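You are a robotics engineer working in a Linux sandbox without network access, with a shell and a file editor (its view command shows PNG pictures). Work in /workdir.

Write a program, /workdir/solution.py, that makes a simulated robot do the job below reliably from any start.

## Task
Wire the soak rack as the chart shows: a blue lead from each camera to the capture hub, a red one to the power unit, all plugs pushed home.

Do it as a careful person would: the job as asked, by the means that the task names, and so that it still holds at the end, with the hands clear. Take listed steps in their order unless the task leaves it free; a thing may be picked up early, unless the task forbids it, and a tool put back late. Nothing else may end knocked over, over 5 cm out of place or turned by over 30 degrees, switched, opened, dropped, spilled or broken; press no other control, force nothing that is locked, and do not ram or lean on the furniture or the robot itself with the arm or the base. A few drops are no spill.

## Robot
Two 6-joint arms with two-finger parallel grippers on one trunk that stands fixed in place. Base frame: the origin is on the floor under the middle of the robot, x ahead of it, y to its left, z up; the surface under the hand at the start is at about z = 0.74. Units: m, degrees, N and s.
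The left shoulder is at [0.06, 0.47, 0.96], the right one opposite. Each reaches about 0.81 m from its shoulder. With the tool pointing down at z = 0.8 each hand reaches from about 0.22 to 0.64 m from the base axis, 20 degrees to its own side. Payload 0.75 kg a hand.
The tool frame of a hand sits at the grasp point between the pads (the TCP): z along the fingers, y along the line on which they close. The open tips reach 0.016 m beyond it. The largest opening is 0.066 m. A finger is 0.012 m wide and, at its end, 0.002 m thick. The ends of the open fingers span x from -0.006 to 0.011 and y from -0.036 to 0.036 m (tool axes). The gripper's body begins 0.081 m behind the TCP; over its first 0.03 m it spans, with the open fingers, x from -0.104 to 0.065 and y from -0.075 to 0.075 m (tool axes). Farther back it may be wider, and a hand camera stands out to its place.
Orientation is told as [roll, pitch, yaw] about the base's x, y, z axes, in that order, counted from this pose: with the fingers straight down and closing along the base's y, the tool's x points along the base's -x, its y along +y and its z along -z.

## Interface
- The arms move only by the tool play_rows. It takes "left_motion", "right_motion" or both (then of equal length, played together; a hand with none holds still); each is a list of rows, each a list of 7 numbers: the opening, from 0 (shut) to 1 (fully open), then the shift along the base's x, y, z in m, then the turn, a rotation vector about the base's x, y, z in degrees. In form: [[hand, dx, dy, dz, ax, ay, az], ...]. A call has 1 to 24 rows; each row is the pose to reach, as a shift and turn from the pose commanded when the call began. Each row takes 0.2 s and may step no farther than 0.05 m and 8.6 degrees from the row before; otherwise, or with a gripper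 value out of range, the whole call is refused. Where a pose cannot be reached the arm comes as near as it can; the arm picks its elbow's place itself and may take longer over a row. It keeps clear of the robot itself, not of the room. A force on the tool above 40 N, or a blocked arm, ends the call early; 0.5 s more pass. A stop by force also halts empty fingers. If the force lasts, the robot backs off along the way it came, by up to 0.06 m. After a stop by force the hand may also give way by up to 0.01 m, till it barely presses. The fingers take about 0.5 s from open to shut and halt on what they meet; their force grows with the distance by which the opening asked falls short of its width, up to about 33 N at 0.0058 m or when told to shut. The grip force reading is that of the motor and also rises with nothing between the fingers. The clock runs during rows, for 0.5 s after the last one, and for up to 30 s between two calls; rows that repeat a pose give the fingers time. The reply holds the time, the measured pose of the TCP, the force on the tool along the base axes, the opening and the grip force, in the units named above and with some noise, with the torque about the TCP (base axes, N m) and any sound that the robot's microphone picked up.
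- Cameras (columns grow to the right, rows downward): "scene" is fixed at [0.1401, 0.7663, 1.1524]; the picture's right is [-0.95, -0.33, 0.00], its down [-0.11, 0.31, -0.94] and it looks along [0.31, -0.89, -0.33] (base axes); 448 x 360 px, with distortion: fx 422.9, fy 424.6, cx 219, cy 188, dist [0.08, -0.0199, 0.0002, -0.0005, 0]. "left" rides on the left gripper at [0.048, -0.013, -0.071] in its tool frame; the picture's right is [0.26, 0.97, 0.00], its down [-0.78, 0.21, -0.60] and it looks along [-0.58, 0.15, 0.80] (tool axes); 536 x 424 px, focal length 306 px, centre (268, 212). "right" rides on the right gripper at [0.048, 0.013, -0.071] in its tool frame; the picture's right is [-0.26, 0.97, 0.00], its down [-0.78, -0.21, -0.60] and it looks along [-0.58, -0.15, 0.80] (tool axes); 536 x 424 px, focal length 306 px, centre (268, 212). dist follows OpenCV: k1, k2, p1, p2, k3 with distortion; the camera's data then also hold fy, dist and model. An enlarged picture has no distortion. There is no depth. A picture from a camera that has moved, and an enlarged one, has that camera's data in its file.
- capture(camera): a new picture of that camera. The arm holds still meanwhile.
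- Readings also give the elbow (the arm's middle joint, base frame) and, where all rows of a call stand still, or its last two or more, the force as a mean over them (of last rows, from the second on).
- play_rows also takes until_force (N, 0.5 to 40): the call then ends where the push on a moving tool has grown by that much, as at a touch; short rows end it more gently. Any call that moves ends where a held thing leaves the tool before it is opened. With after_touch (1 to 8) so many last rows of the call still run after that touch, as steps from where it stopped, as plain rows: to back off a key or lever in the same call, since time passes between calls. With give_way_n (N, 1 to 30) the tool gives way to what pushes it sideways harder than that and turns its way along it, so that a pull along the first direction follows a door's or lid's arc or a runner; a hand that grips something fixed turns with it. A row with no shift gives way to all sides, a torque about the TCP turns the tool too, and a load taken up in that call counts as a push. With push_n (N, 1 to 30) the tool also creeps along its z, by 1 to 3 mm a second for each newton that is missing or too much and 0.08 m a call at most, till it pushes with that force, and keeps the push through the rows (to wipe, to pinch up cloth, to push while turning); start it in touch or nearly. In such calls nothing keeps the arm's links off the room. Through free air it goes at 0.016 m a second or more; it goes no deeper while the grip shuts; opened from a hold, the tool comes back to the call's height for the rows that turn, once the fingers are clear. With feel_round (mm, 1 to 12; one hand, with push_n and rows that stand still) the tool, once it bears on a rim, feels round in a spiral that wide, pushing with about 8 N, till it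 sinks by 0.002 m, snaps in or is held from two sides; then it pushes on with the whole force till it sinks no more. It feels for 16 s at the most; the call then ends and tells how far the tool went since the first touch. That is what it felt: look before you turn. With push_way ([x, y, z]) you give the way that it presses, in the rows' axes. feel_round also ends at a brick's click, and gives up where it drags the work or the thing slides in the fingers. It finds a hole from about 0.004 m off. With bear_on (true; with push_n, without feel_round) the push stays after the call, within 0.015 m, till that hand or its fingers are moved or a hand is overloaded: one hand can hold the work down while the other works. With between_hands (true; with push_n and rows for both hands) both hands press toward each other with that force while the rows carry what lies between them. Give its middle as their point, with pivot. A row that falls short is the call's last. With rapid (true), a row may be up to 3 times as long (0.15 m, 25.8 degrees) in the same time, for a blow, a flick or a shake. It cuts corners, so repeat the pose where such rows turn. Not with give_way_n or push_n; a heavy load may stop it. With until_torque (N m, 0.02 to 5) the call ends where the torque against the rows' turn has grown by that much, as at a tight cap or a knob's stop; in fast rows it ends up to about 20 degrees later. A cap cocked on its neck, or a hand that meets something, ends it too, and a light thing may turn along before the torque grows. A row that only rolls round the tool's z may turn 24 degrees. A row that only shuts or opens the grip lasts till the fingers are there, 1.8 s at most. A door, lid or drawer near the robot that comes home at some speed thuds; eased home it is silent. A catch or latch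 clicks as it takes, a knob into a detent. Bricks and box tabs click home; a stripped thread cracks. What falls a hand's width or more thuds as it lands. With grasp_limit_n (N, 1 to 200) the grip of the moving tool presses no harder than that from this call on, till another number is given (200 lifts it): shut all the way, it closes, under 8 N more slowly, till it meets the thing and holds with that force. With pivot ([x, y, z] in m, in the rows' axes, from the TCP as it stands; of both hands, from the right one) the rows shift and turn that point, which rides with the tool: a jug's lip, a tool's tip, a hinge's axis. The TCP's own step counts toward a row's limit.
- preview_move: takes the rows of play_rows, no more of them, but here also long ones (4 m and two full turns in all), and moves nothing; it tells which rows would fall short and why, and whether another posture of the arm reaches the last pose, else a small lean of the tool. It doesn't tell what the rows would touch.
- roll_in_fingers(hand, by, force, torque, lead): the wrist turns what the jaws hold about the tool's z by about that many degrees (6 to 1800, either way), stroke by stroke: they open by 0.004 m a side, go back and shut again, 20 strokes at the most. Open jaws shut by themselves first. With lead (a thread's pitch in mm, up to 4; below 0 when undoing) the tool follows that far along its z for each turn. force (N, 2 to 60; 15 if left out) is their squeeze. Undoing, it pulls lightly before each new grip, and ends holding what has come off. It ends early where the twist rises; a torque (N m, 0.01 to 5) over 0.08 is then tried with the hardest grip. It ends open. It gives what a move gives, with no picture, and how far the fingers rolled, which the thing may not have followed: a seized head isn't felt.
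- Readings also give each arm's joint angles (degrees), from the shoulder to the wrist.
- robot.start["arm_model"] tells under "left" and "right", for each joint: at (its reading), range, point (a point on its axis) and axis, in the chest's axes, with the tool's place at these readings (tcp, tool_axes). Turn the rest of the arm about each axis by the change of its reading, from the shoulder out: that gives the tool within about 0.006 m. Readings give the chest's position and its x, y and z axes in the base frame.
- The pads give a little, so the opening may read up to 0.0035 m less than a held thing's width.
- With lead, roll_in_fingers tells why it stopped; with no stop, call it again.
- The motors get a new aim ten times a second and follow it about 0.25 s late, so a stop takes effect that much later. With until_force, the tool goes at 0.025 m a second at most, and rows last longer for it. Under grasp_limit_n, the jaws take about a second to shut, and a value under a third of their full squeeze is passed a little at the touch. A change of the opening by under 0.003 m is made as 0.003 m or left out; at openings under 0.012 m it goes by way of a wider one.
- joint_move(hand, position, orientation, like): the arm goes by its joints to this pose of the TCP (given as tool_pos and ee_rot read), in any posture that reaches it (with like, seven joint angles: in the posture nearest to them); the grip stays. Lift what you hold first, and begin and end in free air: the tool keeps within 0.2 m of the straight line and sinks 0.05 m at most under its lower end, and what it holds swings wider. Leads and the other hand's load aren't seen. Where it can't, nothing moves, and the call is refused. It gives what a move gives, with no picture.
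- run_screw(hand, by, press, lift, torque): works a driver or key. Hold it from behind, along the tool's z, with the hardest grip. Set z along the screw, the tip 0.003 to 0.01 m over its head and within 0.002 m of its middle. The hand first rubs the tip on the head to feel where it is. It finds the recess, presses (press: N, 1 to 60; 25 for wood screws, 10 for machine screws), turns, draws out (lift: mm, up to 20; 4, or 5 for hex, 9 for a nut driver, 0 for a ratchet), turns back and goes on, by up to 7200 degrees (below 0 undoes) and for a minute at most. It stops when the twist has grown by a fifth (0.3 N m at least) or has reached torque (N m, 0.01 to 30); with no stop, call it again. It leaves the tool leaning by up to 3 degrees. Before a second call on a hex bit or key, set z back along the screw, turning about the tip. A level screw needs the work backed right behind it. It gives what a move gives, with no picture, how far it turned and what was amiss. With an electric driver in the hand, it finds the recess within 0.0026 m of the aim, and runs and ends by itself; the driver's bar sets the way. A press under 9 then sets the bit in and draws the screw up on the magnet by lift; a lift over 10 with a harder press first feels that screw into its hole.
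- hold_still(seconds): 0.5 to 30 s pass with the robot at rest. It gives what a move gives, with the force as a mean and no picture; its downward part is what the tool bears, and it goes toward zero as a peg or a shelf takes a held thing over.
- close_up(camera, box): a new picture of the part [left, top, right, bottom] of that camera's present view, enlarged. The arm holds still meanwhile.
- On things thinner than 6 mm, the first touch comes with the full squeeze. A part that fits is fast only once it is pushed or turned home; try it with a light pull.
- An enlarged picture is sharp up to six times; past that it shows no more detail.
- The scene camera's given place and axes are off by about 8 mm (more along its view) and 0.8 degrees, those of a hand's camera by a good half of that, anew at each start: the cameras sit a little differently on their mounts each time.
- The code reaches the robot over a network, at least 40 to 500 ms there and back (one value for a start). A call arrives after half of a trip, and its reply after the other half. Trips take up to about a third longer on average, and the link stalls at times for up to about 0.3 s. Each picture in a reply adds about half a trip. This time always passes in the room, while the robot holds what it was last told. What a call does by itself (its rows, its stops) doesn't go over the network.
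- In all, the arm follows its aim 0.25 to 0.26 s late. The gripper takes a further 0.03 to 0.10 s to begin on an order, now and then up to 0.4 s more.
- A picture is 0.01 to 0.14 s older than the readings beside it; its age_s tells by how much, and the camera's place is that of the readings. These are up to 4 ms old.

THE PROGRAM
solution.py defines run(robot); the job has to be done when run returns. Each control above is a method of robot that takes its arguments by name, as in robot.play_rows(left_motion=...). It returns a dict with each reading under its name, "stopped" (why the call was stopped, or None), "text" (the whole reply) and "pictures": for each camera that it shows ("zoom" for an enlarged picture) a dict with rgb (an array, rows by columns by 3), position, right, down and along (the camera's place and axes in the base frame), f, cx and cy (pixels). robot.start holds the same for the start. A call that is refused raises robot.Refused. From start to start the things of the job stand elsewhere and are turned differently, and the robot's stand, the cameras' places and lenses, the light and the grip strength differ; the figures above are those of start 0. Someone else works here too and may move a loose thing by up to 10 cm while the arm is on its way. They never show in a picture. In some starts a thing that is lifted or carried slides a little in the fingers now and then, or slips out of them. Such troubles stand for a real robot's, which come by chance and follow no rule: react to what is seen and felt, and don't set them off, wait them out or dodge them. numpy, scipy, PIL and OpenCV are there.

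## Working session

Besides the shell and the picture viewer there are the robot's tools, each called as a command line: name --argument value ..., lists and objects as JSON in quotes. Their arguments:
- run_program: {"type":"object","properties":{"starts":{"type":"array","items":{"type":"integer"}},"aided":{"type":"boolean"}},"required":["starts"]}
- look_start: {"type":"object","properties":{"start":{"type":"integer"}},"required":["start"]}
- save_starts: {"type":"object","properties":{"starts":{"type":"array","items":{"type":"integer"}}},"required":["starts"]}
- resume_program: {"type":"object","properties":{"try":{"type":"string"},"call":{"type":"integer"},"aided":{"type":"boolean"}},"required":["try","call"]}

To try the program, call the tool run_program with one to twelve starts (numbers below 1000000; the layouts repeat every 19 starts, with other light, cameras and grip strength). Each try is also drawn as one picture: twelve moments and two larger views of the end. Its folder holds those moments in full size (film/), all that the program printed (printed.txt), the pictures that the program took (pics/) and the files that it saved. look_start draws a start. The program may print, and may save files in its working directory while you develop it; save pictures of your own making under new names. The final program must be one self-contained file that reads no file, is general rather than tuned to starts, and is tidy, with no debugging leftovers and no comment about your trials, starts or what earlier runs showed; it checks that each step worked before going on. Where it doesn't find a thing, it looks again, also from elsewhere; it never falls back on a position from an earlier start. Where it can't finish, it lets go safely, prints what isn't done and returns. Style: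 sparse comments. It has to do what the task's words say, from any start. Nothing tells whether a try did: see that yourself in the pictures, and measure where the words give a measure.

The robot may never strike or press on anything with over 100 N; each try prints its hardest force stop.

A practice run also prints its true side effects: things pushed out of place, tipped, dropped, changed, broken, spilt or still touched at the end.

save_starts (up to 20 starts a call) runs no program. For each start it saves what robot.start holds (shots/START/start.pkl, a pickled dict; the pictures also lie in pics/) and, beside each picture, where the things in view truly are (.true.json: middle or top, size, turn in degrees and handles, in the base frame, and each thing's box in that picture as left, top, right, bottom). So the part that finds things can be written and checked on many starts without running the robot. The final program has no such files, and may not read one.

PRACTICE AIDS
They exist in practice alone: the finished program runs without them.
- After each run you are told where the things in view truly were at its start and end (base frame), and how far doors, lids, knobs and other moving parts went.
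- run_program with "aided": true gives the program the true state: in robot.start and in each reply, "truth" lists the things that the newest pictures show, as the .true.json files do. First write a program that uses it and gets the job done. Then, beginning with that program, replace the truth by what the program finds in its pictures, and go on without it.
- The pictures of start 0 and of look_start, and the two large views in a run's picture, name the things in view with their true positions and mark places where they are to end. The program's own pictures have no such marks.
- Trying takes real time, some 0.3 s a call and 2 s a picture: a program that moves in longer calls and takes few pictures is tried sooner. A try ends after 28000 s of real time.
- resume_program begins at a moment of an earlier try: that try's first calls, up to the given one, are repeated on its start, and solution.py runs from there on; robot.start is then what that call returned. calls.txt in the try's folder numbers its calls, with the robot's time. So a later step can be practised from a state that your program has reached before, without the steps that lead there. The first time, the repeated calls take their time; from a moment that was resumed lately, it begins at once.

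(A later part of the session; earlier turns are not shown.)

```bash
cd /workdir; cat src/p4_plugs.py src/p5_arm.py
```

```text
# Plugs. A plug's frame sits where the metal leaves the body, with x along the metal.

SIZES = {"blue": (0.016, 0.010, 0.0018), "red": (0.012, 0.012, 0.001)}  # width, height, edge
BODY = 0.028
NECK = 0.010
METAL = 0.010


def plug_parts(colour, width, height, edge):
    """Points on the convex parts of a plug: body, strain relief, start of the cable, metal."""
    a = np.radians(np.arange(0, 360, 10))
    quarter = np.radians(np.arange(0, 91, 15))

    def ring(x, radius):
        return np.c_[np.full(len(a), x), radius * np.cos(a), radius * np.sin(a)]

    rims = [(x, edge * np.cos(b)) for b in quarter
            for x in (edge * (np.sin(b) - 1), edge * (1 - np.sin(b)) - BODY)]
    if colour == "red":
        body = np.vstack([ring(x, width / 2 - edge + r) for x, r in rims])
        metal = np.vstack([ring(0, 0.0028), ring(METAL, 0.0028)])
    else:
        out = np.sign(ring(0, 1) + 1e-9) * [0, width / 2 - edge, height / 2 - edge]
        body = np.vstack([ring(x, r) + out for x, r in rims])
        metal = np.array(list(itertools.product((0, METAL), (-0.006, 0.006), (-0.0023, 0.0023))))
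    end = -BODY - NECK
    return (body, np.vstack([ring(-BODY, 0.0039), ring(end, 0.0025)]),
            np.vstack([ring(end, 0.0026), ring(end - 0.02, 0.004)]), metal)


PARTS = {colour: plug_parts(colour, *size) for colour, size in SIZES.items()}


def outline(view, colour, T, against_metal=True):
    """Points along a plug's outline in a view, with their outward directions in the picture."""
    hulls = []
    from_behind = apply(inverse(T), view.T[:3, 3])[0] < 0
    for part in PARTS[colour][:3 if against_metal and from_behind else 4]:
        points = apply(T, part)
        px = view.project(points).astype(np.float32)
        order = cv2.convexHull(px, returnPoints=False).ravel()
        hulls.append((points[order], px[order]))
    spacing = view.f * 0.0008 / max(0.03, view.local(T[:3, 3])[2])
    found = []
    for k, (points, px) in enumerate(hulls[:2]):
        sides = np.roll(px, -1, 0) - px
        ends = np.r_[0, np.cumsum(norm(sides, axis=1))]
        at = np.arange(0, ends[-1], max(spacing, 1.5))
        i = np.searchsorted(ends, at, "right") - 1
        share = ((at - ends[i]) / np.diff(ends)[i])[:, None]
        keep = np.ones(len(at), bool)
        for _, other in hulls[:k] + hulls[k + 1:]:
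            keep &= [cv2.pointPolygonTest(other, p.tolist(), True) < -spacing * 0.7
                     for p in px[i] + share * sides[i]]
        normals = sides[i] @ [[0, -1], [1, 0]] / np.diff(ends)[i, None]
        found.append(np.c_[points[i] + share * (np.roll(points, -1, 0) - points)[i], normals][keep])
    found = np.vstack(found)
    return found[:, :3], found[:, 3:]


def find_edges(view, colour, px, normals, reach, any_ground):
    """Distance from each point to the nearest edge of something of the plug's colour."""
    steps = np.arange(-reach - 3, reach + 3.1, 0.5)
    rgb = sample(view.smooth, px[:, None] + steps[:, None] * normals[:, None])
    tints, steps = tint(rgb, colour), steps[6:-6]
    inside, outside = tints[:, :-12], tints[:, 12:]
    strength = tints[:, 4:-8] - tints[:, 8:-4]
    if any_ground:
        light = np.log(rgb.sum(2) + 20)
        strength = np.maximum(strength, 0) + 0.25 * np.abs(light[:, 4:-8] - light[:, 8:-4])
        usable = (inside > 0.07) & (outside < inside) & (strength > 0.035)
    else:
        usable = (inside > 0.12) & (outside < 0.08) & (strength > 0.08)
    rows = np.arange(len(px))
    best = np.argmax(usable * strength / (1 + (steps / reach) ** 2), axis=1)
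    change = rgb[:, 4:-8] - rgb[:, 8:-4]
    slope = np.einsum("nsc,nc->ns", change, change[rows, best])
    slope *= np.abs(steps - steps[best, None]) <= 2.5
    slope = np.clip(slope - 0.5 * slope.max(1, keepdims=True), 0, None)
    return slope @ steps / (slope.sum(1) + 1e-9), usable[rows, best]


def fit_plug(view, colour, T, doubt, search, free, any_ground=False):
    """Fits a plug's pose to its outline. Doubt is the expected error along and about its axes.

    Returns the pose and the share of the outline in plain view that was found.
    """
    centre = pose(None, [-BODY / 2, 0, 0])
    T = expected = T @ centre
    axes = np.kron(np.eye(2), T[:3, :3])
    prior = axes @ np.diag(np.asarray(doubt, float) ** -2) @ axes.T
    for reach in np.geomspace(search, 0.0007, 9):
        scale = view.f / max(0.03, view.local(T[:3, 3])[2])
        points, normals = outline(view, colour, T @ inverse(centre), any_ground)
        px = view.project(points)
        seen = ((px > 3) & (px < view.size - 4)).all(1)
        seen &= sample(free, (px + 2 * normals)[None])[0] > 0.5
        if seen.sum() < 0.25 * len(seen):
            return expected @ inverse(centre), 0.0
        points, normals, px = points[seen], normals[seen], px[seen]
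        error, usable = find_edges(view, colour, px, normals, max(2, round(reach * scale)), any_ground)
        soft = max(0.7, reach * scale / 6)
        weight = usable / (1 + (error / soft) ** 2) / (4 * soft ** 2)
        slope = np.einsum("ni,nia->na", normals, view.slopes(points))
        J = np.c_[slope, np.cross(points - T[:3, 3], slope)]
        T = moved(T, np.linalg.solve((J.T * weight) @ J + prior,
                                     (J.T * weight) @ error + prior @ twist(expected, T)))
    hits = usable & (np.abs(error) < max(1.0, 0.0002 * scale))
    return T @ inverse(centre), hits.sum() / max(len(hits), 0.6 * len(seen))


def best_fit(view, colour, guesses, doubt, fingers, oddness=lambda T: 0):
    """The best fit in a close view from these first guesses; an odd pose has to fit better."""
    free, fits = unhidden(view, fingers), []
    for T in guesses:
        fits.append(fit_plug(view, colour, T, doubt, 0.003, free, True))
        if fits[-1][1] - oddness(fits[-1][0]) > 0.9:
            break
    return max(fits, key=lambda fit: fit[1] - oddness(fit[0]))


def refit(view, colour, T):
    """The fit of a loose plug near this pose; it may lean on a cable or be rolled by its own."""
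    def oddness(fit):
        return (colour == "blue") * abs(roll_of(fit)) / 500 + 8 * max(0, middle(fit)[2] - middle(T)[2] - 0.003)

    guesses = [varied(T, x=x) for x in (0, -0.004, 0.004)] + [varied(T, z=0.004)]
    if colour == "blue":
        guesses += [varied(T, z=0.002, roll=roll) for roll in (20, -20, 45, -45, 90)]
    return best_fit(view, colour, guesses, [0.004, 0.003, 0.002, 0.2, 0.1, 0.1], view.fingers, oddness)


def seek_leaning(view, colour, others):
    """The fit of a plug in any attitude, as when a cable holds it up, on a view's thickest spot."""
    rack = np.array(list(itertools.product(*BOXES[0].T)))
    free = unhidden(view, [*view.fingers, rack, *(plug.hull() for plug in others)])
    mask = (tint(view.smooth, colour) > 0.09) * free
    thick = cv2.distanceTransform(np.pad(mask, 1).astype(np.uint8), cv2.DIST_L2, 5)[1:-1, 1:-1]
    _, parts = cv2.connectedComponents((thick > 0.8 * thick.max()).astype(np.uint8))
    spot = np.argwhere(parts == parts.flat[np.argmax(thick)]).mean(0)[::-1]
    eye, ray = view.T[:3, 3], view.T[:3, :3] @ [*(spot - view.centre) / view.f, 1]
    rolls, guesses = (0, 45, -45, 90) if colour == "blue" else (0,), []
    for pitch, roll, yaw in itertools.product((0, 25, -25, 45, 65), rolls, range(0, 360, 20)):
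        centre = eye + ray * (0.008 + 0.0003 * abs(pitch) - eye[2]) / ray[2]
        guesses.append(pose(euler(roll, pitch, yaw), centre) @ pose(None, [BODY / 2, 0, 0]))
    if thick.max() < 0.0038 * view.f / view.local(centre)[2]:
        return guesses[0], 0.0
    return best_fit(view, colour, guesses, [0.005] * 3 + [0.2] * 3, view.fingers,
                    lambda T: 20 * max(0, abs(lowest(colour, T) - 0.003) - 0.005))


def lowest(colour, T):
    return apply(T, np.vstack([*PARTS[colour][:2], PARTS[colour][3]]))[:, 2].min()


def turned_round(T):
    return T @ pose(euler(0, 0, 180), [-BODY, 0, 0])


def varied(T, x=0, z=0, roll=0, pitch=0):
    """A plug's pose shifted and turned about its middle."""
    centre = pose(None, [-BODY / 2, 0, 0])
    return T @ centre @ pose(euler(roll, pitch, 0), [x, 0, z]) @ inverse(centre)


def lying(colour, x, y, yaw):
    """Pose of a plug that lies on the table with the middle of its body at x, y."""
    return pose(euler(0, 0, yaw), [x, y, SIZES[colour][1] / 2]) @ pose(None, [BODY / 2, 0, 0])


def roll_of(T, near=0):
    """A plug is the same either way up; of its two rolls, the one nearest to this."""
    return near + (angles(T)[0] - near + 90) % 180 - 90


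def middle(T):
    return apply(T, [-BODY / 2, 0, 0])


def plug_stencils(colour):
    x, y = np.mgrid[32:-33:-1, 32:-33:-1] * 0.001
    half = SIZES[colour][0] / 2
    stencils = []
    for a in np.radians(np.arange(0, 360, 10)):
        along, aside = x * np.cos(a) + y * np.sin(a), np.abs(y * np.cos(a) - x * np.sin(a))
        body = (np.abs(along) < BODY / 2) & (aside < half)
        neck = (along < -BODY / 2) & (along > -0.028) & (aside < 0.0025)
        nose = (along > 0.018) & (along < 0.026) & (aside < 0.004)
        flanks = (np.abs(along) < 0.021) & (np.abs(aside - half - 0.005) < 0.002)
        stencils.append(sum(weight * part / part.sum() for weight, part in
                            ((0.7, body), (0.3, neck), (-0.2, nose), (-0.6, flanks))))
    return np.array(stencils, np.float32)


PLUG_STENCILS = {colour: plug_stencils(colour) for colour in SIZES}
PLAN_CORNER, PLAN_SIZE = np.array([0.15, 0.58]), (1160, 550)


def plan_view(view, image, height=0.005):
    """The image as a plan of the table, at a millimetre a pixel with the rack at the top."""
    return view.flatten(image, [*PLAN_CORNER, height], [0, -0.001, 0], [-0.001, 0, 0], PLAN_SIZE)


def unhidden(view, hulls):
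    """Mask of the pixels that these convex things leave free."""
    free = np.ones(view.size[::-1], np.float32)
    for hull in hulls:
        if view.local(hull)[:, 2].max() > 0.02:
            cv2.fillConvexPoly(free, cv2.convexHull(view.project(hull).astype(np.int32)), 0)
    return free


def behind_boxes(view):
    """Outline in the plan of the part of the table that the boxes cover or hide."""
    eye = view.T[:3, 3]
    corners = np.array(list(itertools.product((-0.003, 0.15), (-0.323, 0.323), (0.005, BOX_TOP + 0.002))))
    cast = eye + (corners - eye) * (eye[2] - 0.005) / np.maximum(eye[2] - corners[:, 2:], 0.02)
    return cv2.convexHull(((PLAN_CORNER - cast[:, :2]) * 1000)[:, ::-1].astype(np.int32))


def find_plugs(view, colour, hulls=()):
    """Loose plugs in a view, each with the share of its outline that was found."""
    free = unhidden(view, [*view.fingers, *hulls])
    plan = plan_view(view, np.clip(tint(view.smooth, colour) / 0.16, 0, 1) * free)
    cv2.fillConvexPoly(plan, behind_boxes(view), 0)
    plan[:33] = plan[-33:] = plan[:, :33] = plan[:, -33:] = 0
    depth = cv2.distanceTransform((plan > 0.5).astype(np.uint8), cv2.DIST_L2, 5)
    rows, columns = np.nonzero((depth[::2, ::2] > 4.4) & (depth[::2, ::2] < 16))
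    if not len(rows):
        return []
    windows = np.lib.stride_tricks.sliding_window_view(plan, (65, 65))
    stencils = PLUG_STENCILS[colour].reshape(36, -1)
    scores = windows[2 * rows - 32, 2 * columns - 32].reshape(len(rows), -1) @ stencils.T
    places = PLAN_CORNER - 0.002 * np.c_[rows, columns]
    found = []
    for _ in range(14):
        k, turn = np.unravel_index(np.argmax(scores), scores.shape)
        if scores[k, turn] < 0.5:
            break
        guesses = [lying(colour, *places[k], 10 * turn + flip) for flip in (0, 180)
                   if scores[k, (turn + flip // 10) % 36] > scores[k, turn] - 0.2]
        fits = [fit_plug(view, colour, T, [0.006, 0.004, 0.001, 0.05, 0.05, 0.2], 0.005, free) for T in guesses]
        if colour == "blue" and max(share for _, share in fits) < 0.8:  # it may stand on its edge
            for guess, roll in itertools.product(guesses, (90, 45, -45)):
                T, share = fit_plug(view, colour, varied(guess, z=0.003, roll=roll),
                                    [0.006, 0.004, 0.001, 0.2, 0.05, 0.2], 0.005, free)
                if share > 0.85 and middle(T)[0] < -BODY / 2:
                    fits.append((lying(colour, *middle(T)[:2], heading(T)), share - 0.2))
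        found.append(max(fits, key=lambda fit: fit[1]))
        scores[norm(places - places[k], axis=1) < 0.011] = 0
    return distinct(found)


def distinct(found):
    """The best of the finds at each place."""
    kept = []
    for T, share in sorted(found, key=lambda find: -find[1]):
        apart = [np.abs(apply(inverse(other), middle(T)) + [BODY / 2, 0, 0]) for other, _ in kept]
        if share > 0.5 and not any(x < 0.024 and y < 0.008 for x, y, _ in apart):
            kept.append((T, share))
    return kept


# The chart

def read_chart(view):
    """The columns of the chart that a view shows whole, each as a score and its entries."""
    down = -0.001 * euler(0, 30, 0)[:, 2]
    flat = view.flatten(view.rgb, [0.19, 0.35, 0.15] - 170 * down, [0, -0.001, 0], down, (700, 280))
    ink = 255 - flat.min(2).astype(np.float32)
    paper = cv2.dilate(cv2.blur(flat, (3, 3)), np.ones((25, 25))).astype(np.float32)
    balanced = 200 * (flat + np.float32(20)) / (paper + 20)
    columns = {}
    for column, names in (("camera", CAMERAS), ("blue", "1234"), ("red", "1234")):
        best = 0.8
        for scale in (0.92, 0.98, 1.04, 1.1):
            scores = {}
            for name in names:
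                stencil = cv2.resize(STENCILS[name][3:-3], None, fx=scale, fy=scale)
                h, w = stencil.shape
                padded = np.pad(ink, ((h // 2, h), (w // 2, w)), "edge")
                score = cv2.matchTemplate(padded, cv2.GaussianBlur(stencil, (0, 0), 1),
                                          cv2.TM_CCOEFF_NORMED)[:280, :700]
                if column != "camera":
                    score *= cv2.blur(tint(balanced, column), (21, 29)) > 0.02
                scores[name] = cv2.dilate(score, np.ones((9, 11)))
            pitch = round(44 * scale)
            for order in itertools.permutations(names):
                score = np.min([scores[name][k * pitch:280 - (3 - k) * pitch]
                                for k, name in enumerate(order)], 0).max()
                if score > best:
                    best, columns[column] = score, (score, order)
    return columns


# Moving an arm

FULL_OPENING = 0.066
TRUNK_FRONT = 0.165
STIFFNESS = 1.3 * np.array([43, 265, 227, 78, 37, 10.4])
UNITS = np.array([1, 1, 1] + [180 / np.pi] * 3)
FINGERTIP = np.array([0.003, 0, 0.016])
FINGER = np.array([[x, y, z] for z, xs, ys in ((0.0168, (-0.0035, 0.0095), (0.0, 0.0035)),
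                                               (-0.055, (-0.017, 0.021), (0.006, 0.033)))
                   for x in xs for y in ys])
PALM = np.array([[x, y, -0.081] for x in np.linspace(-0.104, 0.065, 7) for y in (-0.075, 0, 0.075)])
HEELS = np.array([[0.065, 0, -0.081], [0, 0.075, -0.081], [0, -0.075, -0.081]])


class Failed(Exception):
    """A step did not work."""


def tool(place, pitch=0, yaw=0, roll=0):
    """A tool pose; a pitch below zero leans the fingers forward."""
    return pose(euler(roll, 0, yaw) @ euler(0, pitch, 0) @ DOWN, place)


def between(start, goal, shares):
    """Tool poses on the way to a goal; the hand turns by way of straight ahead, as the wrist must."""
    swing = np.radians([0, 0, heading(goal[:3, :3] @ DOWN) - heading(start[:3, :3] @ DOWN)])
    tilt = rotvec((rot(swing) @ start[:3, :3]).T @ goal[:3, :3])
    return [pose(rot(share * swing) @ start[:3, :3] @ rot(share * tilt),
                 start[:3, 3] + share * (goal - start)[:3, 3]) for share in shares]


@functools.cache
def hand_points(opening):
    """Points on the outside of the gripper, in the tool frame."""
    finger = np.vstack(np.linspace(FINGER[:4], FINGER[4:], 13)) + [0, opening / 2, 0]
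    return np.vstack([PALM, finger * [1.2, 1, 1], finger * [1.2, -1, 1]])


class Arm:
    """Drives the soft joints to poses in the bench frame, allowing for sag and friction."""

    def __init__(self, robot, side):
        self.robot, self.side = robot, side
        self.sign = 1 if side == "left" else -1
        self.model = Model(robot.start, side)
        self.grip = 1.0
        self.snapped = self.popped = False
        self.note(robot.start)
        self.rest, self.bias = self.q.copy(), np.zeros(6)
        self.guess_aim()

    def guess_aim(self):
        """At the start and after a stop, the pose that the robot is told to hold is not known."""
        self.way, self.trim = np.zeros((2, 6))
        self.aim = self.q + self.lag(self.q, self.way) + self.bias
        self.adrift = True

    def anchor(self, aim):
        """Makes an aim the robot's commanded pose, which rows can only shift."""
        T = self.model.read(aim)[0]
        with contextlib.suppress(self.robot.Refused):
            self.note(self.robot.joint_move(hand=self.side, position=T[:3, 3].tolist(),
                                            orientation=angles(T[:3, :3] @ DOWN).tolist(),
                                            like=np.insert(np.degrees(aim), 2, 0).tolist()))
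            self.aim, self.adrift = aim, False
            if self.reply["stopped"]:
                self.guess_aim()
            log('      anchor', self.side, np.degrees(self.q - self.aim), self.reply['stopped'])  #D

    def note(self, reply):
        self.reply = reply
        q = np.radians(self.reading("joint angles"))[JOINTS]
        self.q, _ = self.model.solve(read_pose(reply, self.side), q, self.model.read)
        heard = "".join(line for line in reply["text"].splitlines() if line.startswith("heard"))
        self.snapped |= "snap" in heard or "click" in heard
        self.popped |= "pop" in heard

    def reading(self, name):
        return self.reply[f"{self.side}_{name}"]

    @property
    def T(self):
        return self.model.true(self.q)[0]

    def lag(self, q, way):
        """How far the joints trail their aims when they move that way."""
        shoulder, elbow, wrist = self.model.loads(*self.model.chain(q))
        friction = np.array([0.07, 0.1 * shoulder, 0.42, 0.18, 0.2, 0.22])
        return np.radians(way * friction + [0, -0.25 * shoulder, -0.4 * elbow, 0, 1.5 * wrist, 0])

    def ease(self, goal, opening=0.028):
        """Degrees by which a pose stays clear of joint limits, full stretch and a straight wrist."""
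        if self.model.stretch(goal) > 0.605 or apply(goal, HEELS)[:, 2].min() < 0.024:
            return -90
        points = np.vstack([apply(goal, hand_points(opening)), self.model.wrist(goal)])
        if ((points[:, None] > BOXES[:, 0]) & (points[:, None] < BOXES[:, 1] + 0.004)).all(2).any():
            return -90
        if apply(inverse(self.model.base()), points)[:, 0].min() < TRUNK_FRONT:
            return -90
        q, error = self.model.solve(goal, self.rest, self.model.true)
        d = np.degrees(q)
        room = np.degrees(np.abs(self.model.limits - q[:, None])).min()
        return -90 if error > 1e-4 else min(room, (d[2] - 20) / 2, d[4] * np.cos(q[3]))

    def play(self, aims):
        """Sends aims for the joints as rows, with more put in wherever a row would be too long."""
        rows = [self.aim]
        for aim in aims:
            step = twist(self.model.read(aim)[0], self.model.read(rows[-1])[0])
            count = int(max(norm(step[:3]) / 0.045, norm(step[3:]) / 0.125)) + 1
            rows.extend(np.linspace(rows[-1], aim, count + 1)[1:])
        for k in range(1, len(rows), 24):
            first = self.model.read(self.aim)[0]
            motion = [[self.grip, *(twist(self.model.read(row)[0], first) * UNITS).tolist()]
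                      for row in rows[k:k + 24]]
            self.note(self.robot.play_rows(**{f"{self.side}_motion": motion}))
            self.aim = rows[k:k + 24][-1]
            if 'heard' in self.reply['text']: log('      ', [l for l in self.reply['text'].splitlines() if l.startswith('heard')])  #D
            if self.reply["stopped"] or "out of reach" in self.reply["text"]:
                log('      STOP', (self.reply['stopped'] or self.reply['text'][self.reply['text'].find('out of reach'):])[:170], fmt(self.T), self.reading('ft_force'))  #D
                self.guess_aim()
                raise Failed(f"the {self.side} arm {self.reply['stopped'] or 'fell short'}")

    def route(self, goals, pace):
        """Joint angles for each row of a straight path through the goals, with a soft end."""
        path, times, last = [self.q], [0], self.T
        for goal in goals:
            whole = twist(goal, last)
            count = int(max(norm(whole[:3]) / 0.015, norm(whole[3:]) / 0.06)) + 1
            for T in between(last, goal, np.arange(1, count + 1) / count):
                q, error = self.model.solve(T, path[-1], self.model.true)
                if error > 0.015:
                    raise Failed(f"a pose is out of the {self.side} arm's reach")
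                times.append(times[-1] + max(norm(whole[:3]) / count / pace, 1e-6,
                                             norm(whole[3:]) / count / 0.08,
                                             np.abs(q - path[-1]).max() / 0.1))
                path.append(q)
            last = goal
        count = int(np.ceil(times[-1])) + (3 if times[-1] > 2 else 1)
        speeds = np.minimum(np.minimum(np.arange(1, count + 1) / 2, np.arange(count, 0, -1) / 4), 1)
        at = np.cumsum(speeds) / speeds.sum() * times[-1]
        return np.array([np.interp(at, times, joint) for joint in np.transpose(path)]).T

    def go(self, *goals, pace=0.03, steady=False):
        """Moves through the goals; steady keeps each joint leaning on its friction as it was."""
        path = self.route(goals, pace)
        far = np.abs(path[-1] - self.q).max() > 0.25
        aims, last = [], self.q
        for k, q in enumerate(path, 1):
            turning = (np.abs(q - last) > 8e-4) & (not steady)
            self.way = np.where(turning, np.sign(q - last), self.way)
            last = np.where(turning, q, last)
            aims.append(q + self.lag(q, self.way) + self.bias + self.trim * (1 - far * k / len(path)))
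        self.play(aims + aims[-1:])
        if self.adrift:
            return self.anchor(self.aim)
        T, J = self.model.true(self.q)
        J = J * np.array([1, 1, 1, 0.2, 0.2, 0.2])[:, None]
        error = twist(goals[-1], T) * [1, 1, 1, 0.2, 0.2, 0.2]
        miss = np.clip(np.linalg.solve(J.T @ J + 0.002 * np.eye(6), J.T @ error), -0.02, 0.02)
        if far:
            self.bias, self.trim = self.bias + 0.15 * miss, 0.3 * miss
        else:
            self.trim = np.clip(self.trim + 0.6 * miss, -0.03, 0.03)

    def settle(self, goal, within, tries=3):
        for _ in range(tries):
            error = twist(goal, self.T)
            if norm(error[:3]) < within and norm(error[3:]) < 20 * within:
                return
            self.go(goal, pace=0.005)

    def lean(self, direction):
        """Readies the joints' friction for a slow move that way."""
        speeds = np.linalg.lstsq(self.model.true(self.q)[1], [*direction, 0, 0, 0], rcond=None)[0]
        self.way = np.clip(speeds / 0.4, -1, 1)

    def press(self, goal, force, point):
        """Moves toward the goal with the aims set so far beyond it that they bear a force along x."""
        q, _ = self.model.solve(goal, self.q, self.model.true)
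        T, J = self.model.true(q)
        push = np.array([force, 0, 0])
        load = J.T @ np.r_[push, np.cross(point - T[:3, 3], push)] / STIFFNESS
        aim = q + self.lag(q, self.way) + self.bias + self.trim + load
        count = int(np.abs(aim - self.aim).max() / 0.015) + 2
        self.play([*np.linspace(self.aim, aim, count + 1)[1:], aim])

    def slacken(self):
        """Takes all load off the hand where it stands."""
        self.way = np.zeros(6)
        self.press(self.T, 0, self.T[:3, 3])

    def set_opening(self, width):
        self.grip = float(min(1, width / FULL_OPENING))
        self.play([self.aim] * 3)

    def look(self):
        picture = self.robot.capture(camera=self.side)["pictures"][self.side]
        self.view = self.model.view(picture, self.q)
        self.view.tool = self.view.T @ inverse(self.model.lens())
        finger = FINGER + [0, self.reading("opening") / 2, 0]
        self.view.fingers = [apply(self.view.tool, finger * [1, side, 1])
                             for side in (-self.sign, self.sign)]  # the nearer one first
        return self.view

    def zoom(self, point, factor=3):
        """An enlarged picture around a point; look() comes first."""
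        half = self.view.size / 2 / factor
        centre = np.clip(self.view.project(point), half, self.view.size - half)
        box = [int(v) for v in (*(centre - half), *(centre + half))]
        view = View(self.robot.close_up(camera=self.side, box=box)["pictures"]["zoom"], self.view.T)
        view.tool, view.fingers = self.view.tool, self.view.fingers
        return view
```

```bash
cd /workdir; cat src/p6_plan.py
```

```text
# Planning

GRIP_AT, NECK_AT = -0.0145, -0.037
PITCHES = (-22, -18, -26, -15, -30, -34, -38, -42)
ON_EDGE = 45
SPAN = 0.33
ROW_X = -0.184  # where plugs wait, behind the bows of the finished cables
LANES = np.arange(-0.40, 0.401, 0.01)
LANE_STEP = 9


class Plug:
    def __init__(self, colour, T):
        self.colour, self.T = colour, T
        self.mate = self.socket = None
        self.name = f"{colour} plug"
        self.seated = False
        self.fumbles = self.misses = self.presses = 0

    @property
    def in_socket(self):
        return self.T[2, 3] > 0.025 and self.T[0, 3] > -METAL

    @property
    def roll(self):
        return roll_of(self.T) if self.colour == "blue" else 0

    def hull(self):
        return apply(self.T, np.vstack(PARTS[self.colour][:2])[::7] * [1, 1.3, 1.4])


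def shifted(T, x=0.0, y=0.0, z=0.0):
    return moved(T, np.array([x, y, z]))


def upright(T, roll=0):
    """A plug's pose with another roll."""
    return pose(euler(roll, *angles(T)[1:]), T[:3, 3])


def grasp_pose(T, pitch, along=GRIP_AT, turn=0, roll=0):
    """Takes a plug by its sides, with the fingertips level with its underside."""
    R = euler(roll, 0, heading(T)) @ tool([0, 0, 0], pitch, turn)[:3, :3]
    tip = apply(T, [along, 0, 0])
    tilt = abs(np.sin(np.radians(roll)))
    floor = 0.0008 + 0.014 * tilt if along > -BODY else 0.005 * tilt
    up = upright(T, roll)[:3, 2]
    tip = tip + up * max(-0.0052, floor - tip[2])
    tip[2] += 0.0053 * abs(np.sin(np.radians(pitch)))
    return pose(R, tip - R @ FINGERTIP)


class Hold(NamedTuple):
    """A way to take a plug: which arm, how the hand stands to it, and by its body or its neck."""
    arm: Arm
    pitch: float
    turn: float = 0
    lean: float = 0
    by_neck: bool = False

    def roll(self, T):
        """How far the hand follows a rolled plug; the closing fingers do the rest."""
        roll = roll_of(T)
        return 0 if self.by_neck else np.clip(roll - np.clip(roll, -10, 10), -30, 30)

    def pose(self, T, along=None):
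        along = along or (NECK_AT if self.by_neck else GRIP_AT)
        return grasp_pose(T, self.pitch, along, self.turn, self.lean + self.roll(T))

    def held(self, plug):
        """The plug's pose in the hand once the fingers have closed."""
        keeps_roll = self.by_neck and plug.colour == "blue"
        roll = roll_of(plug.T, self.lean) if keeps_roll else self.roll(plug.T)
        return inverse(self.pose(plug.T)) @ upright(plug.T, roll)

    def ease(self, T):
        return self.arm.ease(self.pose(T), 0.006 if self.by_neck else 0.028)

    def lays(self, plug, T):
        """Whether the arm, holding a plug so, can lay it at T."""
        return resting_pose(self.arm, plug, self.held(plug), T, (), 4) is not None

    def fouls(self, T, plugs):
        """Whether the fingers would touch another plug that is in its socket."""
        openings = (0.006, 0.012) if self.by_neck else (0.012, 0.028)
        points = apply(self.pose(T), np.vstack([hand_points(opening) for opening in openings]))
        apart = [(points - plug.T[:3, 3]).T for plug in plugs if plug.in_socket and plug.T is not T]
        return any(((x > -0.04) & (np.abs(y) < 0.01) & (z < 0.008)).any() for x, y, z in apart)


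def list_holds(arms, plug, plugs, by_neck, turn=0):
    """The ways to take a plug off the table, the plainest first."""
    if abs(wrap(heading(plug.T) + turn)) > 165 or abs(plug.roll) > ON_EDGE and not by_neck:
        return []
    leans = sorted((0, 15, -15, 28, -28, 38, -38) if by_neck else (0,),
                   key=lambda lean: np.hypot(lean, (plug.roll - lean + 90) % 180 - 90))
    pitches = (0, 12) if by_neck and turn else (-20, -10, -30, 0, -40, 12)
    holds = [Hold(arm, pitch, turn, lean, by_neck) for lean in leans for pitch in pitches for arm in arms]
    return [hold for hold in holds if hold.ease(plug.T) > 3 and not hold.fouls(plug.T, plugs)]


def best_seat(arm, plug, held):
    """Ease and tool pose with the plug home; a round plug may go in with the hand leaning."""
    seats = []
    for roll in (0, 12, 24) if plug.colour == "red" else (0,):
        seat = plug.socket @ pose(euler(-arm.sign * roll, 0, 0)) @ inverse(held)
        seats.append((min(arm.ease(seat), 14) - 0.05 * roll, seat))
    return max(seats, key=lambda seat: seat[0])


def plan_direct(arms, plug, T):
    """The hold that takes a plug from this pose to its socket, if any."""
    if abs(heading(T)) > 155 or abs(roll_of(T)) > ON_EDGE:
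        return None
    best, plan = 4, None
    for arm, pitch in itertools.product(arms, PITCHES):
        hold = Hold(arm, pitch + angles(T)[1])
        penalty = 0.15 * abs(pitch - PITCHES[0])
        if 14 - penalty > best and hold.ease(T) > best + penalty:
            held = inverse(hold.pose(T)) @ upright(T, hold.roll(T))
            ease = min(hold.ease(T), best_seat(arm, plug, held)[0])
            if ease - penalty > best:
                best, plan = ease - penalty, hold
    return plan


def free_places(arms, plug, clutter, yaws=(0, 25, -25), at_least=0.0):
    """Places to lay a plug, free and near ones first, from where it can go on even if it swings."""
    clear = cv2.distanceTransform((clutter < 0.5).astype(np.uint8), cv2.DIST_L2, 5) * 0.001
    here, places = middle(plug.T), []
    for x, y, yaw in itertools.product(np.arange(-0.125, -0.21, -0.015), np.arange(-0.36, 0.37, 0.015), yaws):
        T = lying(plug.colour, x, y, yaw)
        way = norm((middle(T) - here)[:2])
        if way < at_least or plug.mate.seated and norm(T[:3, 3] - plug.mate.T[:3, 3]) > SPAN:
            continue
        cells = (PLAN_CORNER - apply(T, [[-0.026, 0, 0], [-0.014, 0, 0], [0.004, 0, 0]])[:, :2]) * 1000
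        crowding = max(0, 0.022 - clear[tuple(cells.astype(int).T)].min())
        places.append((20 * crowding + way + 0.001 * abs(yaw), x, y, yaw))
    twisted = np.clip(plug.roll, -40, 40)
    for swing, roll in ((35, twisted), (15, twisted), (0, 0)):
        for _, x, y, yaw in sorted(places):
            sprung = np.clip(heading(plug.T), yaw - 1.5 * swing, yaw + 1.5 * swing)
            if all(plan_direct(arms, plug, upright(lying(plug.colour, x, y, landed), roll))
                   for landed in {sprung, yaw, yaw - swing, yaw + swing}):
                yield lying(plug.colour, x, y, yaw)


def grounded(plug, held, hand):
    """The tool's pose at the height where the held plug or a fingertip is just above the table."""
    return shifted(hand, z=max(0.001 - lowest(plug.colour, hand @ held), 0.005 - apply(hand, FINGERTIP)[2]))


def resting_pose(arm, plug, held, T, tilts=range(-50, 71, 10), margin=2):
    """The tool's pose that lays a held plug at T, as flat as the arm can; None if it cannot."""
    for tilt, roll in sorted(itertools.product((*tilts, angles(plug.T)[1]), (0, 10, -10, 20, -20)), key=norm):
        goal = grounded(plug, held, varied(T, roll=roll, pitch=tilt) @ inverse(held))
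        if arm.ease(goal) > margin:
            return goal
    return None


def plan_relay(arms, plug, plugs, clutter, neck_first):
    """The hold and the free place that bring a plug into better reach."""
    for by_neck, turn in itertools.product((neck_first, not neck_first), (0, 180)):
        holds = list_holds(arms, plug, plugs, by_neck, turn)
        yaws = np.sign(heading(plug.T)) * np.array([30, 70]) if turn else (0, 25, -25)
        for T in free_places(arms, plug, clutter, yaws, 0.03) if holds else ():
            for hold in holds:
                if hold.lays(plug, T):
                    return hold, T
    raise Failed("it lies out of reach")


def pair_up(plugs):
    """Untouched leads lie folded, with their two plugs side by side."""
    def cost(a, b):
        x, y, _ = apply(inverse(a.T), b.T[:3, 3])
        turn = wrap(heading(a.T) - heading(b.T))
        return np.log1p((x / 0.006) ** 2 + ((abs(y) - 0.048) / 0.004) ** 2 + (turn / 8) ** 2)

    def pairings(rest):
        if not rest:
            yield []
        for other in rest[1:]:
            for more in pairings([plug for plug in rest[1:] if plug is not other]):
                yield [(rest[0], other), *more]

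    leads = min(pairings(plugs), key=lambda leads: sum(cost(a, b) + cost(b, a) for a, b in leads))
    for a, b in leads:
        a.mate, b.mate = b, a
    return leads


def assign(leads, colour, ports):
    """Gives each lead the camera whose sockets lie nearest, left plug to left socket."""
    box = {"blue": "hub", "red": "power unit"}[colour]
    wires = [sorted([(bay_y(camera, colour), f"camera {camera}"),
                     (port_y(colour, ports[camera]), f"{box} port {ports[camera]}")]) for camera in CAMERAS]
    leads = [sorted(lead, key=lambda plug: plug.T[1, 3]) for lead in leads]
    costs = [[abs(lane_of(lead) - wire[0][0]) ** 3 + abs(lane_of(lead) - wire[1][0]) ** 3 for wire in wires]
             for lead in leads]
    for i, j in zip(*linear_sum_assignment(costs)):
        for plug, (y, name) in zip(leads[i], wires[j]):
            plug.socket, plug.name = pose(None, [0, y, SOCKET_Z]), f"{colour} plug for {name}"


def work_order(leads, middle_y):
    """The plugs lead by lead: inner leads first, but last those whose slack will loop far back."""
    def rank(lead):
        span = abs(lead[0].socket[1, 3] - lead[1].socket[1, 3])
        return span < 0.2, abs(lane_of(lead) - middle_y)

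    def upset(first):
        """A lead's first plug should neither cross over the second nor drag it."""
        y, goal, mate = first.T[1, 3], first.socket[1, 3], first.mate.T[1, 3]
        beyond = np.sign(y - mate) * (goal - mate)
        return 25 * max(0, 0.02 - beyond) + 10 * max(0, beyond - 0.25) + abs(goal - y)

    return [plug for lead in sorted(leads, key=rank) for plug in sorted(lead, key=upset)]


def lane_of(lead, along=0):
    return np.mean([apply(plug.T, [along, 0, 0])[1] for plug in lead])


def out_of_the_way(plug):
    """Whether a plug lies where no finished cable will come."""
    return plug.T[0, 3] < ROW_X + 0.03 or abs(plug.T[1, 3]) > 0.325


def squeeze(poses, others):
    """How far plugs at the other poses, with their cables, reach into these plugs' finger room."""
    def axis(T, end):
        return T[:2, 3] + np.arange(0, end, -0.01)[:, None] * T[:2, 0]

    return sum(max(0, 0.024 - norm(axis(T, -BODY)[:, None] - axis(other, -0.2), axis=2).min())
               for T in poses for other in others) / 0.024


def lane_poses(lead, y):
    side = np.sign(lead[0].T[1, 3] - lead[1].T[1, 3])
    return [lying(plug.colour, ROW_X, y + aside * side, 0) for plug, aside in zip(lead, (0.023, -0.023))]


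def share_lanes(costs):
    """The lane for each lead, a lane's width apart, at the least cost in all."""
    @functools.cache
    def fill(rest, first):
        if not rest or first >= len(LANES):
            return 1e6 * len(rest), ()
        options = [fill(rest, first + 1)]
        for k in rest:
            cost, lanes = fill(rest - {k}, first + LANE_STEP)
            options.append((cost + costs[k][first], ((k, first), *lanes)))
        return min(options)

    return fill(frozenset(range(len(costs))), 0)[1]


def plan_tidying(leads, done):
    """The next lead to draw back into a lane of its own, as its plugs and their new poses."""
    poses = [[plug.T for plug in lead] for lead in leads]
    blocks = np.array([[squeeze(b, a) * (a is not b) for b in poses] for a in poses])
    costs, stays = [], []
    for k, lead in enumerate(leads):
        hemmed = [T for j in np.flatnonzero(blocks[k] > 0.25) for T in poses[j]]
        move = 1 + ((LANES - lane_of(lead, -0.05)) / 0.05) ** 2
        move += [10 * squeeze(hemmed, lane_poses(lead, y)) for y in LANES]
        here = np.clip(lane_of(lead, min(0, ROW_X - poses[k][0][0, 3])), LANES[0], LANES[-1])
        stay = ((LANES - here) / 0.015) ** 2
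        settled = all(map(out_of_the_way, lead)) and not hemmed
        stays.append((stay < move) & (stay < 2) & settled | (done.count(lead) > 2 - settled))
        costs.append(np.where(stays[k], stay, move))
    moves = []
    for k, lane in share_lanes(costs):
        if not stays[k][lane]:
            goals = lane_poses(leads[k], LANES[lane])
            others = [T for other in poses if other is not poses[k] for T in other]
            trouble = 2 * blocks[:, k].sum() + squeeze(goals, others) + squeeze(others, goals)
            moves.append((round(trouble, 1), 2 * done.count(leads[k]) - LANES[lane], k, goals))
    if not moves:
        return None, []
    _, _, k, goals = min(moves)
    way = np.mean([T[1, 3] for T in goals]) - lane_of(leads[k], ROW_X - poses[k][0][0, 3])
    return leads[k], sorted(zip(leads[k], goals), key=lambda move: -way * move[1][1, 3])


def plan_shift(arms, plug, T, neck_first=False):
    """The hold that takes a plug from where it lies to another pose on the table, if any."""
    for by_neck in (neck_first, not neck_first):
        for margin, hold in itertools.product((8, 3), list_holds(arms, plug, [], by_neck)):
            if min(hold.ease(plug.T), hold.ease(T)) > margin and hold.lays(plug, T):
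                return hold
    return None


def coloured(view):
    return np.maximum(tint(view.smooth, "blue"), tint(view.smooth, "red")) > 0.09


def clutter_map(views, plug):
    """Plan of the table that marks all but the bare mat and this plug; later views count most."""
    clutter = np.zeros(PLAN_SIZE[::-1], np.float32)
    for view in views:
        free = unhidden(view, view.fingers)
        marked = plan_view(view, free * coloured(view) * unhidden(view, [plug.hull()]))
        clutter = np.where(plan_view(view, free) > 0.9, marked, clutter)
    return clutter


def choose_grip(view, plug, by_neck):
    """Where along a plug and how wide the fingers come down clear of other leads, and how clear."""
    own = [apply(plug.T, part * [1.03, 1.1, 1.15] + [0.0005, 0, 0])
           for part in PARTS[plug.colour][:3 if by_neck else 2]]
    foreign = coloured(view) * unhidden(view, own + view.fingers)
    R = euler(0, 0, heading(plug.T))
    origin = plug.T[:3, 3] + R @ [-0.06, -0.04, -0.001]
    flat = view.flatten(foreign, origin, R[:, 1] / 2000, R[:, 0] / 2000, (161, 161))
    clear = cv2.distanceTransform((flat < 0.5).astype(np.uint8), cv2.DIST_L2, 5) / 2000
    x, y = np.mgrid[:161, :161] / 2000 - np.array([0.06, 0.04])[:, None, None]
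    if by_neck:
        best, half, places, gaps = NECK_AT, 0.003, NECK_AT - np.arange(9) / 1000, (0.005, 0.0035, 0.0025)
    else:
        best, half = GRIP_AT, SIZES[plug.colour][0] / 2
        places, gaps = -0.012 - np.arange(13) / 1000, (0.007, 0.005, 0.0035)
    options = []
    for along, gap in itertools.product(places, gaps):
        swept = (np.abs(x - along) < 0.0055) & (np.abs(y) > half + 0.001) & (np.abs(y) < half + gap + 0.0025)
        room = clear[swept].min() - 0.01 * (clear[swept] == 0).mean()
        options.append((min(room, 0.005) - 0.15 * abs(along - best) + 0.3 * gap,
                        along, 2 * (half + gap), room))
    return max(options)[1:]


def in_sight(view, plug):
    return sample(unhidden(view, view.fingers), view.project(plug.hull())[None]).mean() > 0.4


def needs_neck(view, plug):
    """Whether a plug is so hemmed in that it had better be drawn out by its neck."""
    body, neck = (choose_grip(view, plug, by_neck)[2] for by_neck in (False, True))
    log('  room', round(body * 1e3, 1), round(neck * 1e3, 1), plug.fumbles)  #D
    return (body < min(-0.001, neck)) != plug.fumbles % 2
```

```bash
cd /workdir/runs; grep -n -B22 -A3 "FAILED the fingers closed" 038_start99/log.txt | cut -c1-200 | head -90
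```

```text
379-  home [ 0.5 -0.2 -0.2  0.4  0.2 -0.1] 1.0
380-== blue plug for camera C [-170.8  115.8    4.3    2.2    0.6   30.1] t 1467.6 pic 133
381-  leaning [-119.8   74.     8.     0.    -0.     0. ] 0.0 0.0
382-  close [-170.8  115.8    4.3    2.2    0.6   30.1] 0.0 False
383-  moved blue plug for camera C [-170.8  115.8    4.3    2.2    0.6   30.1] [-48.  234.    5.1   1.5   1.5  85.3] 0.92
384-  close [-47.5 237.5   3.6  13.9  14.1  79.5] 0.79 True
385-  room 18.7 11.9 0
386-  plan ('left', np.float64(-11.875212632973055))
387-  relay left -20 0 0 True [-111.  180.    5.    0.   -0.    0.]
388-  grip -37 16 11.9
389-  hover [ 4.2  1.6 -0.4 -9.   1.1  3.2] 0.33
390-  FAILED it is no longer where it was
391-== blue plug for camera C [-47.5 237.5   3.6  13.9  14.1  79.5] t 1544.0 pic 150
392-  leaning [-48.  236.7   4.2   0.8  30.6  75.8] 1.0 0.65
393-  close [-48.  236.7   4.2   0.8  30.6  75.8] 1.0 True
394-  room 15.0 4.3 1
395-  plan False
396-  relay left -20 0 0 True [-111.  255.    5.    0.   -0.    0.]
397-  grip -37 11 4.3
398-  hover [-1.6 -0.2  1.2 -0.3  1.4 -0.2] 1.0
399-  at [ 0.34  0.17  0.1   0.07 -0.23 -0.08] 0
400-  closed 0.0014
401:  FAILED the fingers closed to 1 mm
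402-== blue plug for camera C [-49.3 238.7   5.    0.   -0.   76.1] t 1578.7 pic 153
403-  close [-37.9 235.4   2.7   1.5  23.5  68.6] 0.83 True
404-  room 17.2 4.9 2
405-  plan ('left', np.float64(-10.525581990508691))
406-  relay left -20 0 0 True [-111.  180.    5.    0.   -0.    0.]
407-  grip -37 16 4.9
408-  hover [-2.5  0.1  2.2 -1.5  5.1 -0.4] 0.97
409-  at [-0.55  0.11 -0.24  0.05  0.07  0.02] 0
410-  closed 0.0014
411:  FAILED the fingers closed to 1 mm
412-== blue plug for camera C [-37.  235.2   5.    0.   -0.   68.3] t 1612.2 pic 156
413-  close [-34.2 230.2   1.1   9.1   2.   69.1] 0.8 True
414-  room 10.9 3.9 3
```

```bash
cd /workdir/runs; n=$(grep -n "FAILED it is no longer" 038_start80/log.txt | head -1 | cut -d: -f1); sed -n "$((n-14)),$((n+85))p" 038_start80/log.txt | cut -c1-190; cat ../dev/flat.py
```

```text
  plan False
  relay left -20 0 0 True [-186.  255.    5.    0.   -0.    0.]
  grip -45 16 -0.9
  hover [-1.7 -0.1  0.7  0.4  3.5 -0.1] 0.82
  at [-0.03  0.04 -0.66 -0.09  0.21  0.17] 0
  closed 0.0024
== blue plug for camera A [-186.  255.    5.    0.   -0.    0.] t 1858.3 pic 199
  leaning [-219.4  257.4   21.7  -56.7  -20.5 -163.2] 0.76 0.49
  close [-219.4  257.4   21.7  -56.7  -20.5 -163.2] 0.76 False
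  room -2.0 5.0 0
  plan False
  relay left -10 0 -28 True [-112.3  354.1    5.     0.    -0.   -25. ]
  grip -39 16 5.0
  hover [ 1.2 -0.3  1.2 49.1  3.7  3.2] 0.28
  FAILED it is no longer where it was
== blue plug for camera A [-219.4  257.4   21.7  -56.7  -20.5 -163.2] t 1897.9 pic 202
  close [-218.6  259.    23.8  -49.8  -20.7 -166.7] 0.71 True
  room -1.9 6.5 1
  plan None
  relay left 0 180 -28 True [-165.2  271.8    5.     0.    -0.   -70. ]
  grip -37 16 6.5
  hover [ -1.4   2.9  -1.7 -63.7   1.7  11.9] 0.66
  at [ 1.93 -1.81  1.47 -0.33 -0.07 -0.12] 0
  closed 0.0075
  FAILED it cannot be laid there
== blue plug for camera A [-188.7  264.3    5.     0.    -0.  -159.8] t 1952.6 pic 206
  leaning [-167.1  278.9   12.5  112.6  -17.1   18.8] 0.68 0.24
  close [-161.5  273.1    5.1    1.1    2.3   19.7] 0.24 False
  moved blue plug for hub port 3 [-139.   286.3    4.8   -0.4    0.5   77.3] [-163.4  159.2    5.    -0.6    0.2  135.1] 0.57
  leaning [-166.   277.9   11.4   87.2    6.9   18.3] 0.65 0.38
  close [-188.6  266.3    5.3   -1.5    0.8 -162.8] 0.38 False
  leaning [-164.5  279.2    7.7  113.1    1.3   17.5] 0.88 0.4
  close [-164.5  279.2    7.7  113.1    1.3   17.5] 0.88 False
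  room -0.1 -0.1 0
  plan None
  relay left 12 0 -38 True [-171.  -75.    5.    0.   -0.    0.]
  grip -45 11 -0.1
  hover [2.4 0.1 1.8 1.6 0.5 0.8] 0.55
  at [-0.2   0.3  -1.06  0.21  0.08  0.2 ] 0
  closed 0.0
  FAILED the fingers closed to 0 mm
== blue plug for camera A [-159.8  277.8    5.     0.    -0.    17.7] t 2083.0 pic 225
  leaning [-162.   267.1   20.7   77.8  -28.5    9.8] 0.57 0.28
  close [-185.8  274.2    5.3   -0.4   -0.9 -171.5] 0.28 False
  leaning [-159.5  268.2   17.7  106.9  -19.3   10.7] 0.82 0.28
  close [-159.5  268.2   17.7  106.9  -19.3   10.7] 0.82 False
  room 2.0 -0.2 1
  plan False
  relay left 0 0 -38 True [-171.  -75.    5.    0.   -0.    0.]
  grip -45 11 -0.2
  hover [ 1.4 -1.1  1.3  1.  -0.7 -0.4] 0.74
  at [ 0.32 -0.38 -1.8   0.1   0.05  0.13] 0
  closed 0.0021
== blue plug for camera A [-171.  -75.    5.    0.   -0.    0.] t 2216.2 pic 243
  close [-168.5  -68.8    6.4   94.6    2.4   -8.8] 0.97 True
  room 20.9 10.0 0
  plan None
  relay left -30 0 38 True [-172.3  -99.1    5.     0.    -0.    25. ]
  grip -37 16 10.0
  hover [ 0.1  0.8 -0.6 -1.1  1.  -0.5] 0.76
  at [ 0.39  0.78 -1.62  0.   -0.03  0.07] 0
  closed 0.0013
  FAILED the fingers closed to 1 mm
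== blue plug for hub port 3 [-163.4  159.2    5.    -0.6    0.2  135.1] t 2248.0 pic 246
  leaning [-183.5  188.    15.9  -57.8  -12.2   44.6] 0.9 0.05
  close [-162.8  159.     5.3    4.    -0.6  133.6] 0.05 False
  moved blue plug for hub port 3 [-163.4  159.2    5.    -0.6    0.2  135.1] [-184.7  189.2    5.     0.    -0.    49.7] 0.8
  close [-184.5  190.     6.7  -91.1   -0.4   48.2] 0.99 True
  room 21.5 44.4 0
  plan None
  relay left 0 0 38 True [-186.  210.    5.    0.   -0.    0.]
  grip -37 16 44.4
  hover [  0.3  -1.2   0.5 -50.3   1.8  -2.2] 0.51
  at [ 0.23  1.18 -2.3  -0.03 -0.13  0.09] 0
  closed 0.005
== blue plug for hub port 3 [-186.  210.    5.    0.   -0.    0.] t 2342.6 pic 264
  close [-185.1  211.2    3.7  -89.4    2.9    6.9] 1.0 True
  room 21.0 10.0 0
  plan None
  relay left 12 0 -38 True [-112.3  354.1    5.     0.    -0.   -25. ]
  grip -37 16 10.0
  hover [-0.1 -3.7 -0.5 -1.2 -0.6 -4.4] 1.0
  at [ 0.02 -0.69 -2.32  0.45 -0.08 -0.25] 0
  closed 0.0061
== blue plug for hub port 3 [-112.3  354.1    5.     0.    -0.   -25. ] t 2403.7 pic 268
  close [-110.6  352.8    8.7  -43.9   -0.4   -5.6] 0.99 True
  room 21.0 10.5 0
  plan ('left', np.float64(-15.443651826779606))
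  grip -14 30 21.0
  hover [-0.1 -0.3  0.6  2.   1.2  0.7] 1.0
  at [ 0.18 -0.57 -0.7   0.31 -0.24 -0.22] -30.0
  closed 0.0149
  held [ 0.3  1.5  1.5 -0.2 -2.5  0.1] 0.93 labels 3 play [ 0.  0. -0. -0. -0. -0.] tip in plug [-14.65  -1.36  -0.59]
  lined [27.45 -1.25  0.09 -0.06  2.17 -0.03] 14
    step [-11.42  -0.72   1.09] [-9.2, 2.6, 1.9]
    step [-6.11 -0.26 -0.49] [-10.0, 2.4, 2.5]
    step [-3.51 -0.24  0.51] [-10.3, 2.5, 1.9]
    step [-1.84  0.99 -0.08] [-8.2, 3.8, 3.4]
    step [ 1.13 -0.35 -0.05] [-9.8, 2.8, 2.5]
    step [ 2.66 -0.89 -0.95] [-13.4, 4.2, 5.0]
from lib import *
# usage: flat.py run:idx,idx run:idx ...
ims=[];lab=[]
for a in sys.argv[2:]:
    run,sel=a.split(':'); O=Items(run)
    for i in map(int,sel.split(',')):
        t,v,kw=O[i]; im=(255*(v.rgb/255.)**.75).astype(np.uint8)
        if kw.get('T') is not None: draw(v,kw['colour'],kw['T'],im)
        ims.append(cv2.resize(im[::-1,::-1],None,fx=.72,fy=.72,interpolation=cv2.INTER_AREA)); lab.append(f'{run[9:]}:{i} {t}')
sheet(ims,int(sys.argv[1]),'/workdir/v/a.png',1,lab)
```

```bash
cd /workdir/dev; python3 flat.py 5 038_start99:148,149,151,152,154,155 038_start80:200,201,203,204,205,223,224,245 038_start87:0 2>&1 | tail -3; grep -n -B12 "closed to 6" ../runs/038_start87/log.txt | cut -c1-160;  grep -n -B12 "closed to 0" ../runs/038_start46/log.txt | cut -c1-160
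```

```text
356-  home [ 0.4 -0.1 -0.2  0.1  0.2 -0.1] 1.0
357-== blue plug for camera B [-161.4  215.1    4.3   -0.4    1.5   16.1] t 1496.8 pic 138
358-  leaning [-169.6  155.4    8.     0.    -0.     0. ] 0.0 0.0
359-  close [-161.4  215.1    4.3   -0.4    1.5   16.1] 0.0 False
360-  moved blue plug for camera B [-161.4  215.1    4.3   -0.4    1.5   16.1] [-113.3  139.5    4.8    2.8   -0.     0.8] 0.93
361-  close [-112.9  140.     4.     2.2    4.     1.2] 0.95 True
362-  room 5.0 0.5 0
363-  plan ('left', np.float64(-25.959408334435544))
364-  grip -14 30 5.0
365-  hover [-0.1 -0.2  1.2 -2.   0.2  0.1] 0.93
366-  at [1.14 1.38 0.26 0.02 0.01 0.21] 0.0
367-  closed 0.0055
368:  FAILED the fingers closed to 6 mm
512-  closed 0.0103
513-  held [ 3.3 -0.4 -1.2 -0.  -2.3  0. ] 0.53 labels 0 play [0. 0. 0. 0. 0. 0.] tip in plug [-28.69   0.37  -2.14]
514-  FAILED it could not be made out in the fingers
515-== red plug for camera D [-126. -210.    6.    0.   -0.    0.] t 1576.7 pic 187
516-  close [-129.5 -206.4    7.9    5.7    5.2   38.4] 0.71 True
517-  room -0.0 5.8 1
518-  plan False
519-  relay right -20 0 0 True [-141. -270.    6.    0.   -0.    0.]
520-  grip -40 16 5.8
521-  hover [-0.8 -0.5 -1.9  1.1  7.   0.1] 0.5
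522-  at [ 0.34 -0.04  0.63 -0.06  0.    0.05] 0
523-  closed 0.0005
524:  FAILED the fingers closed to 0 mm
```

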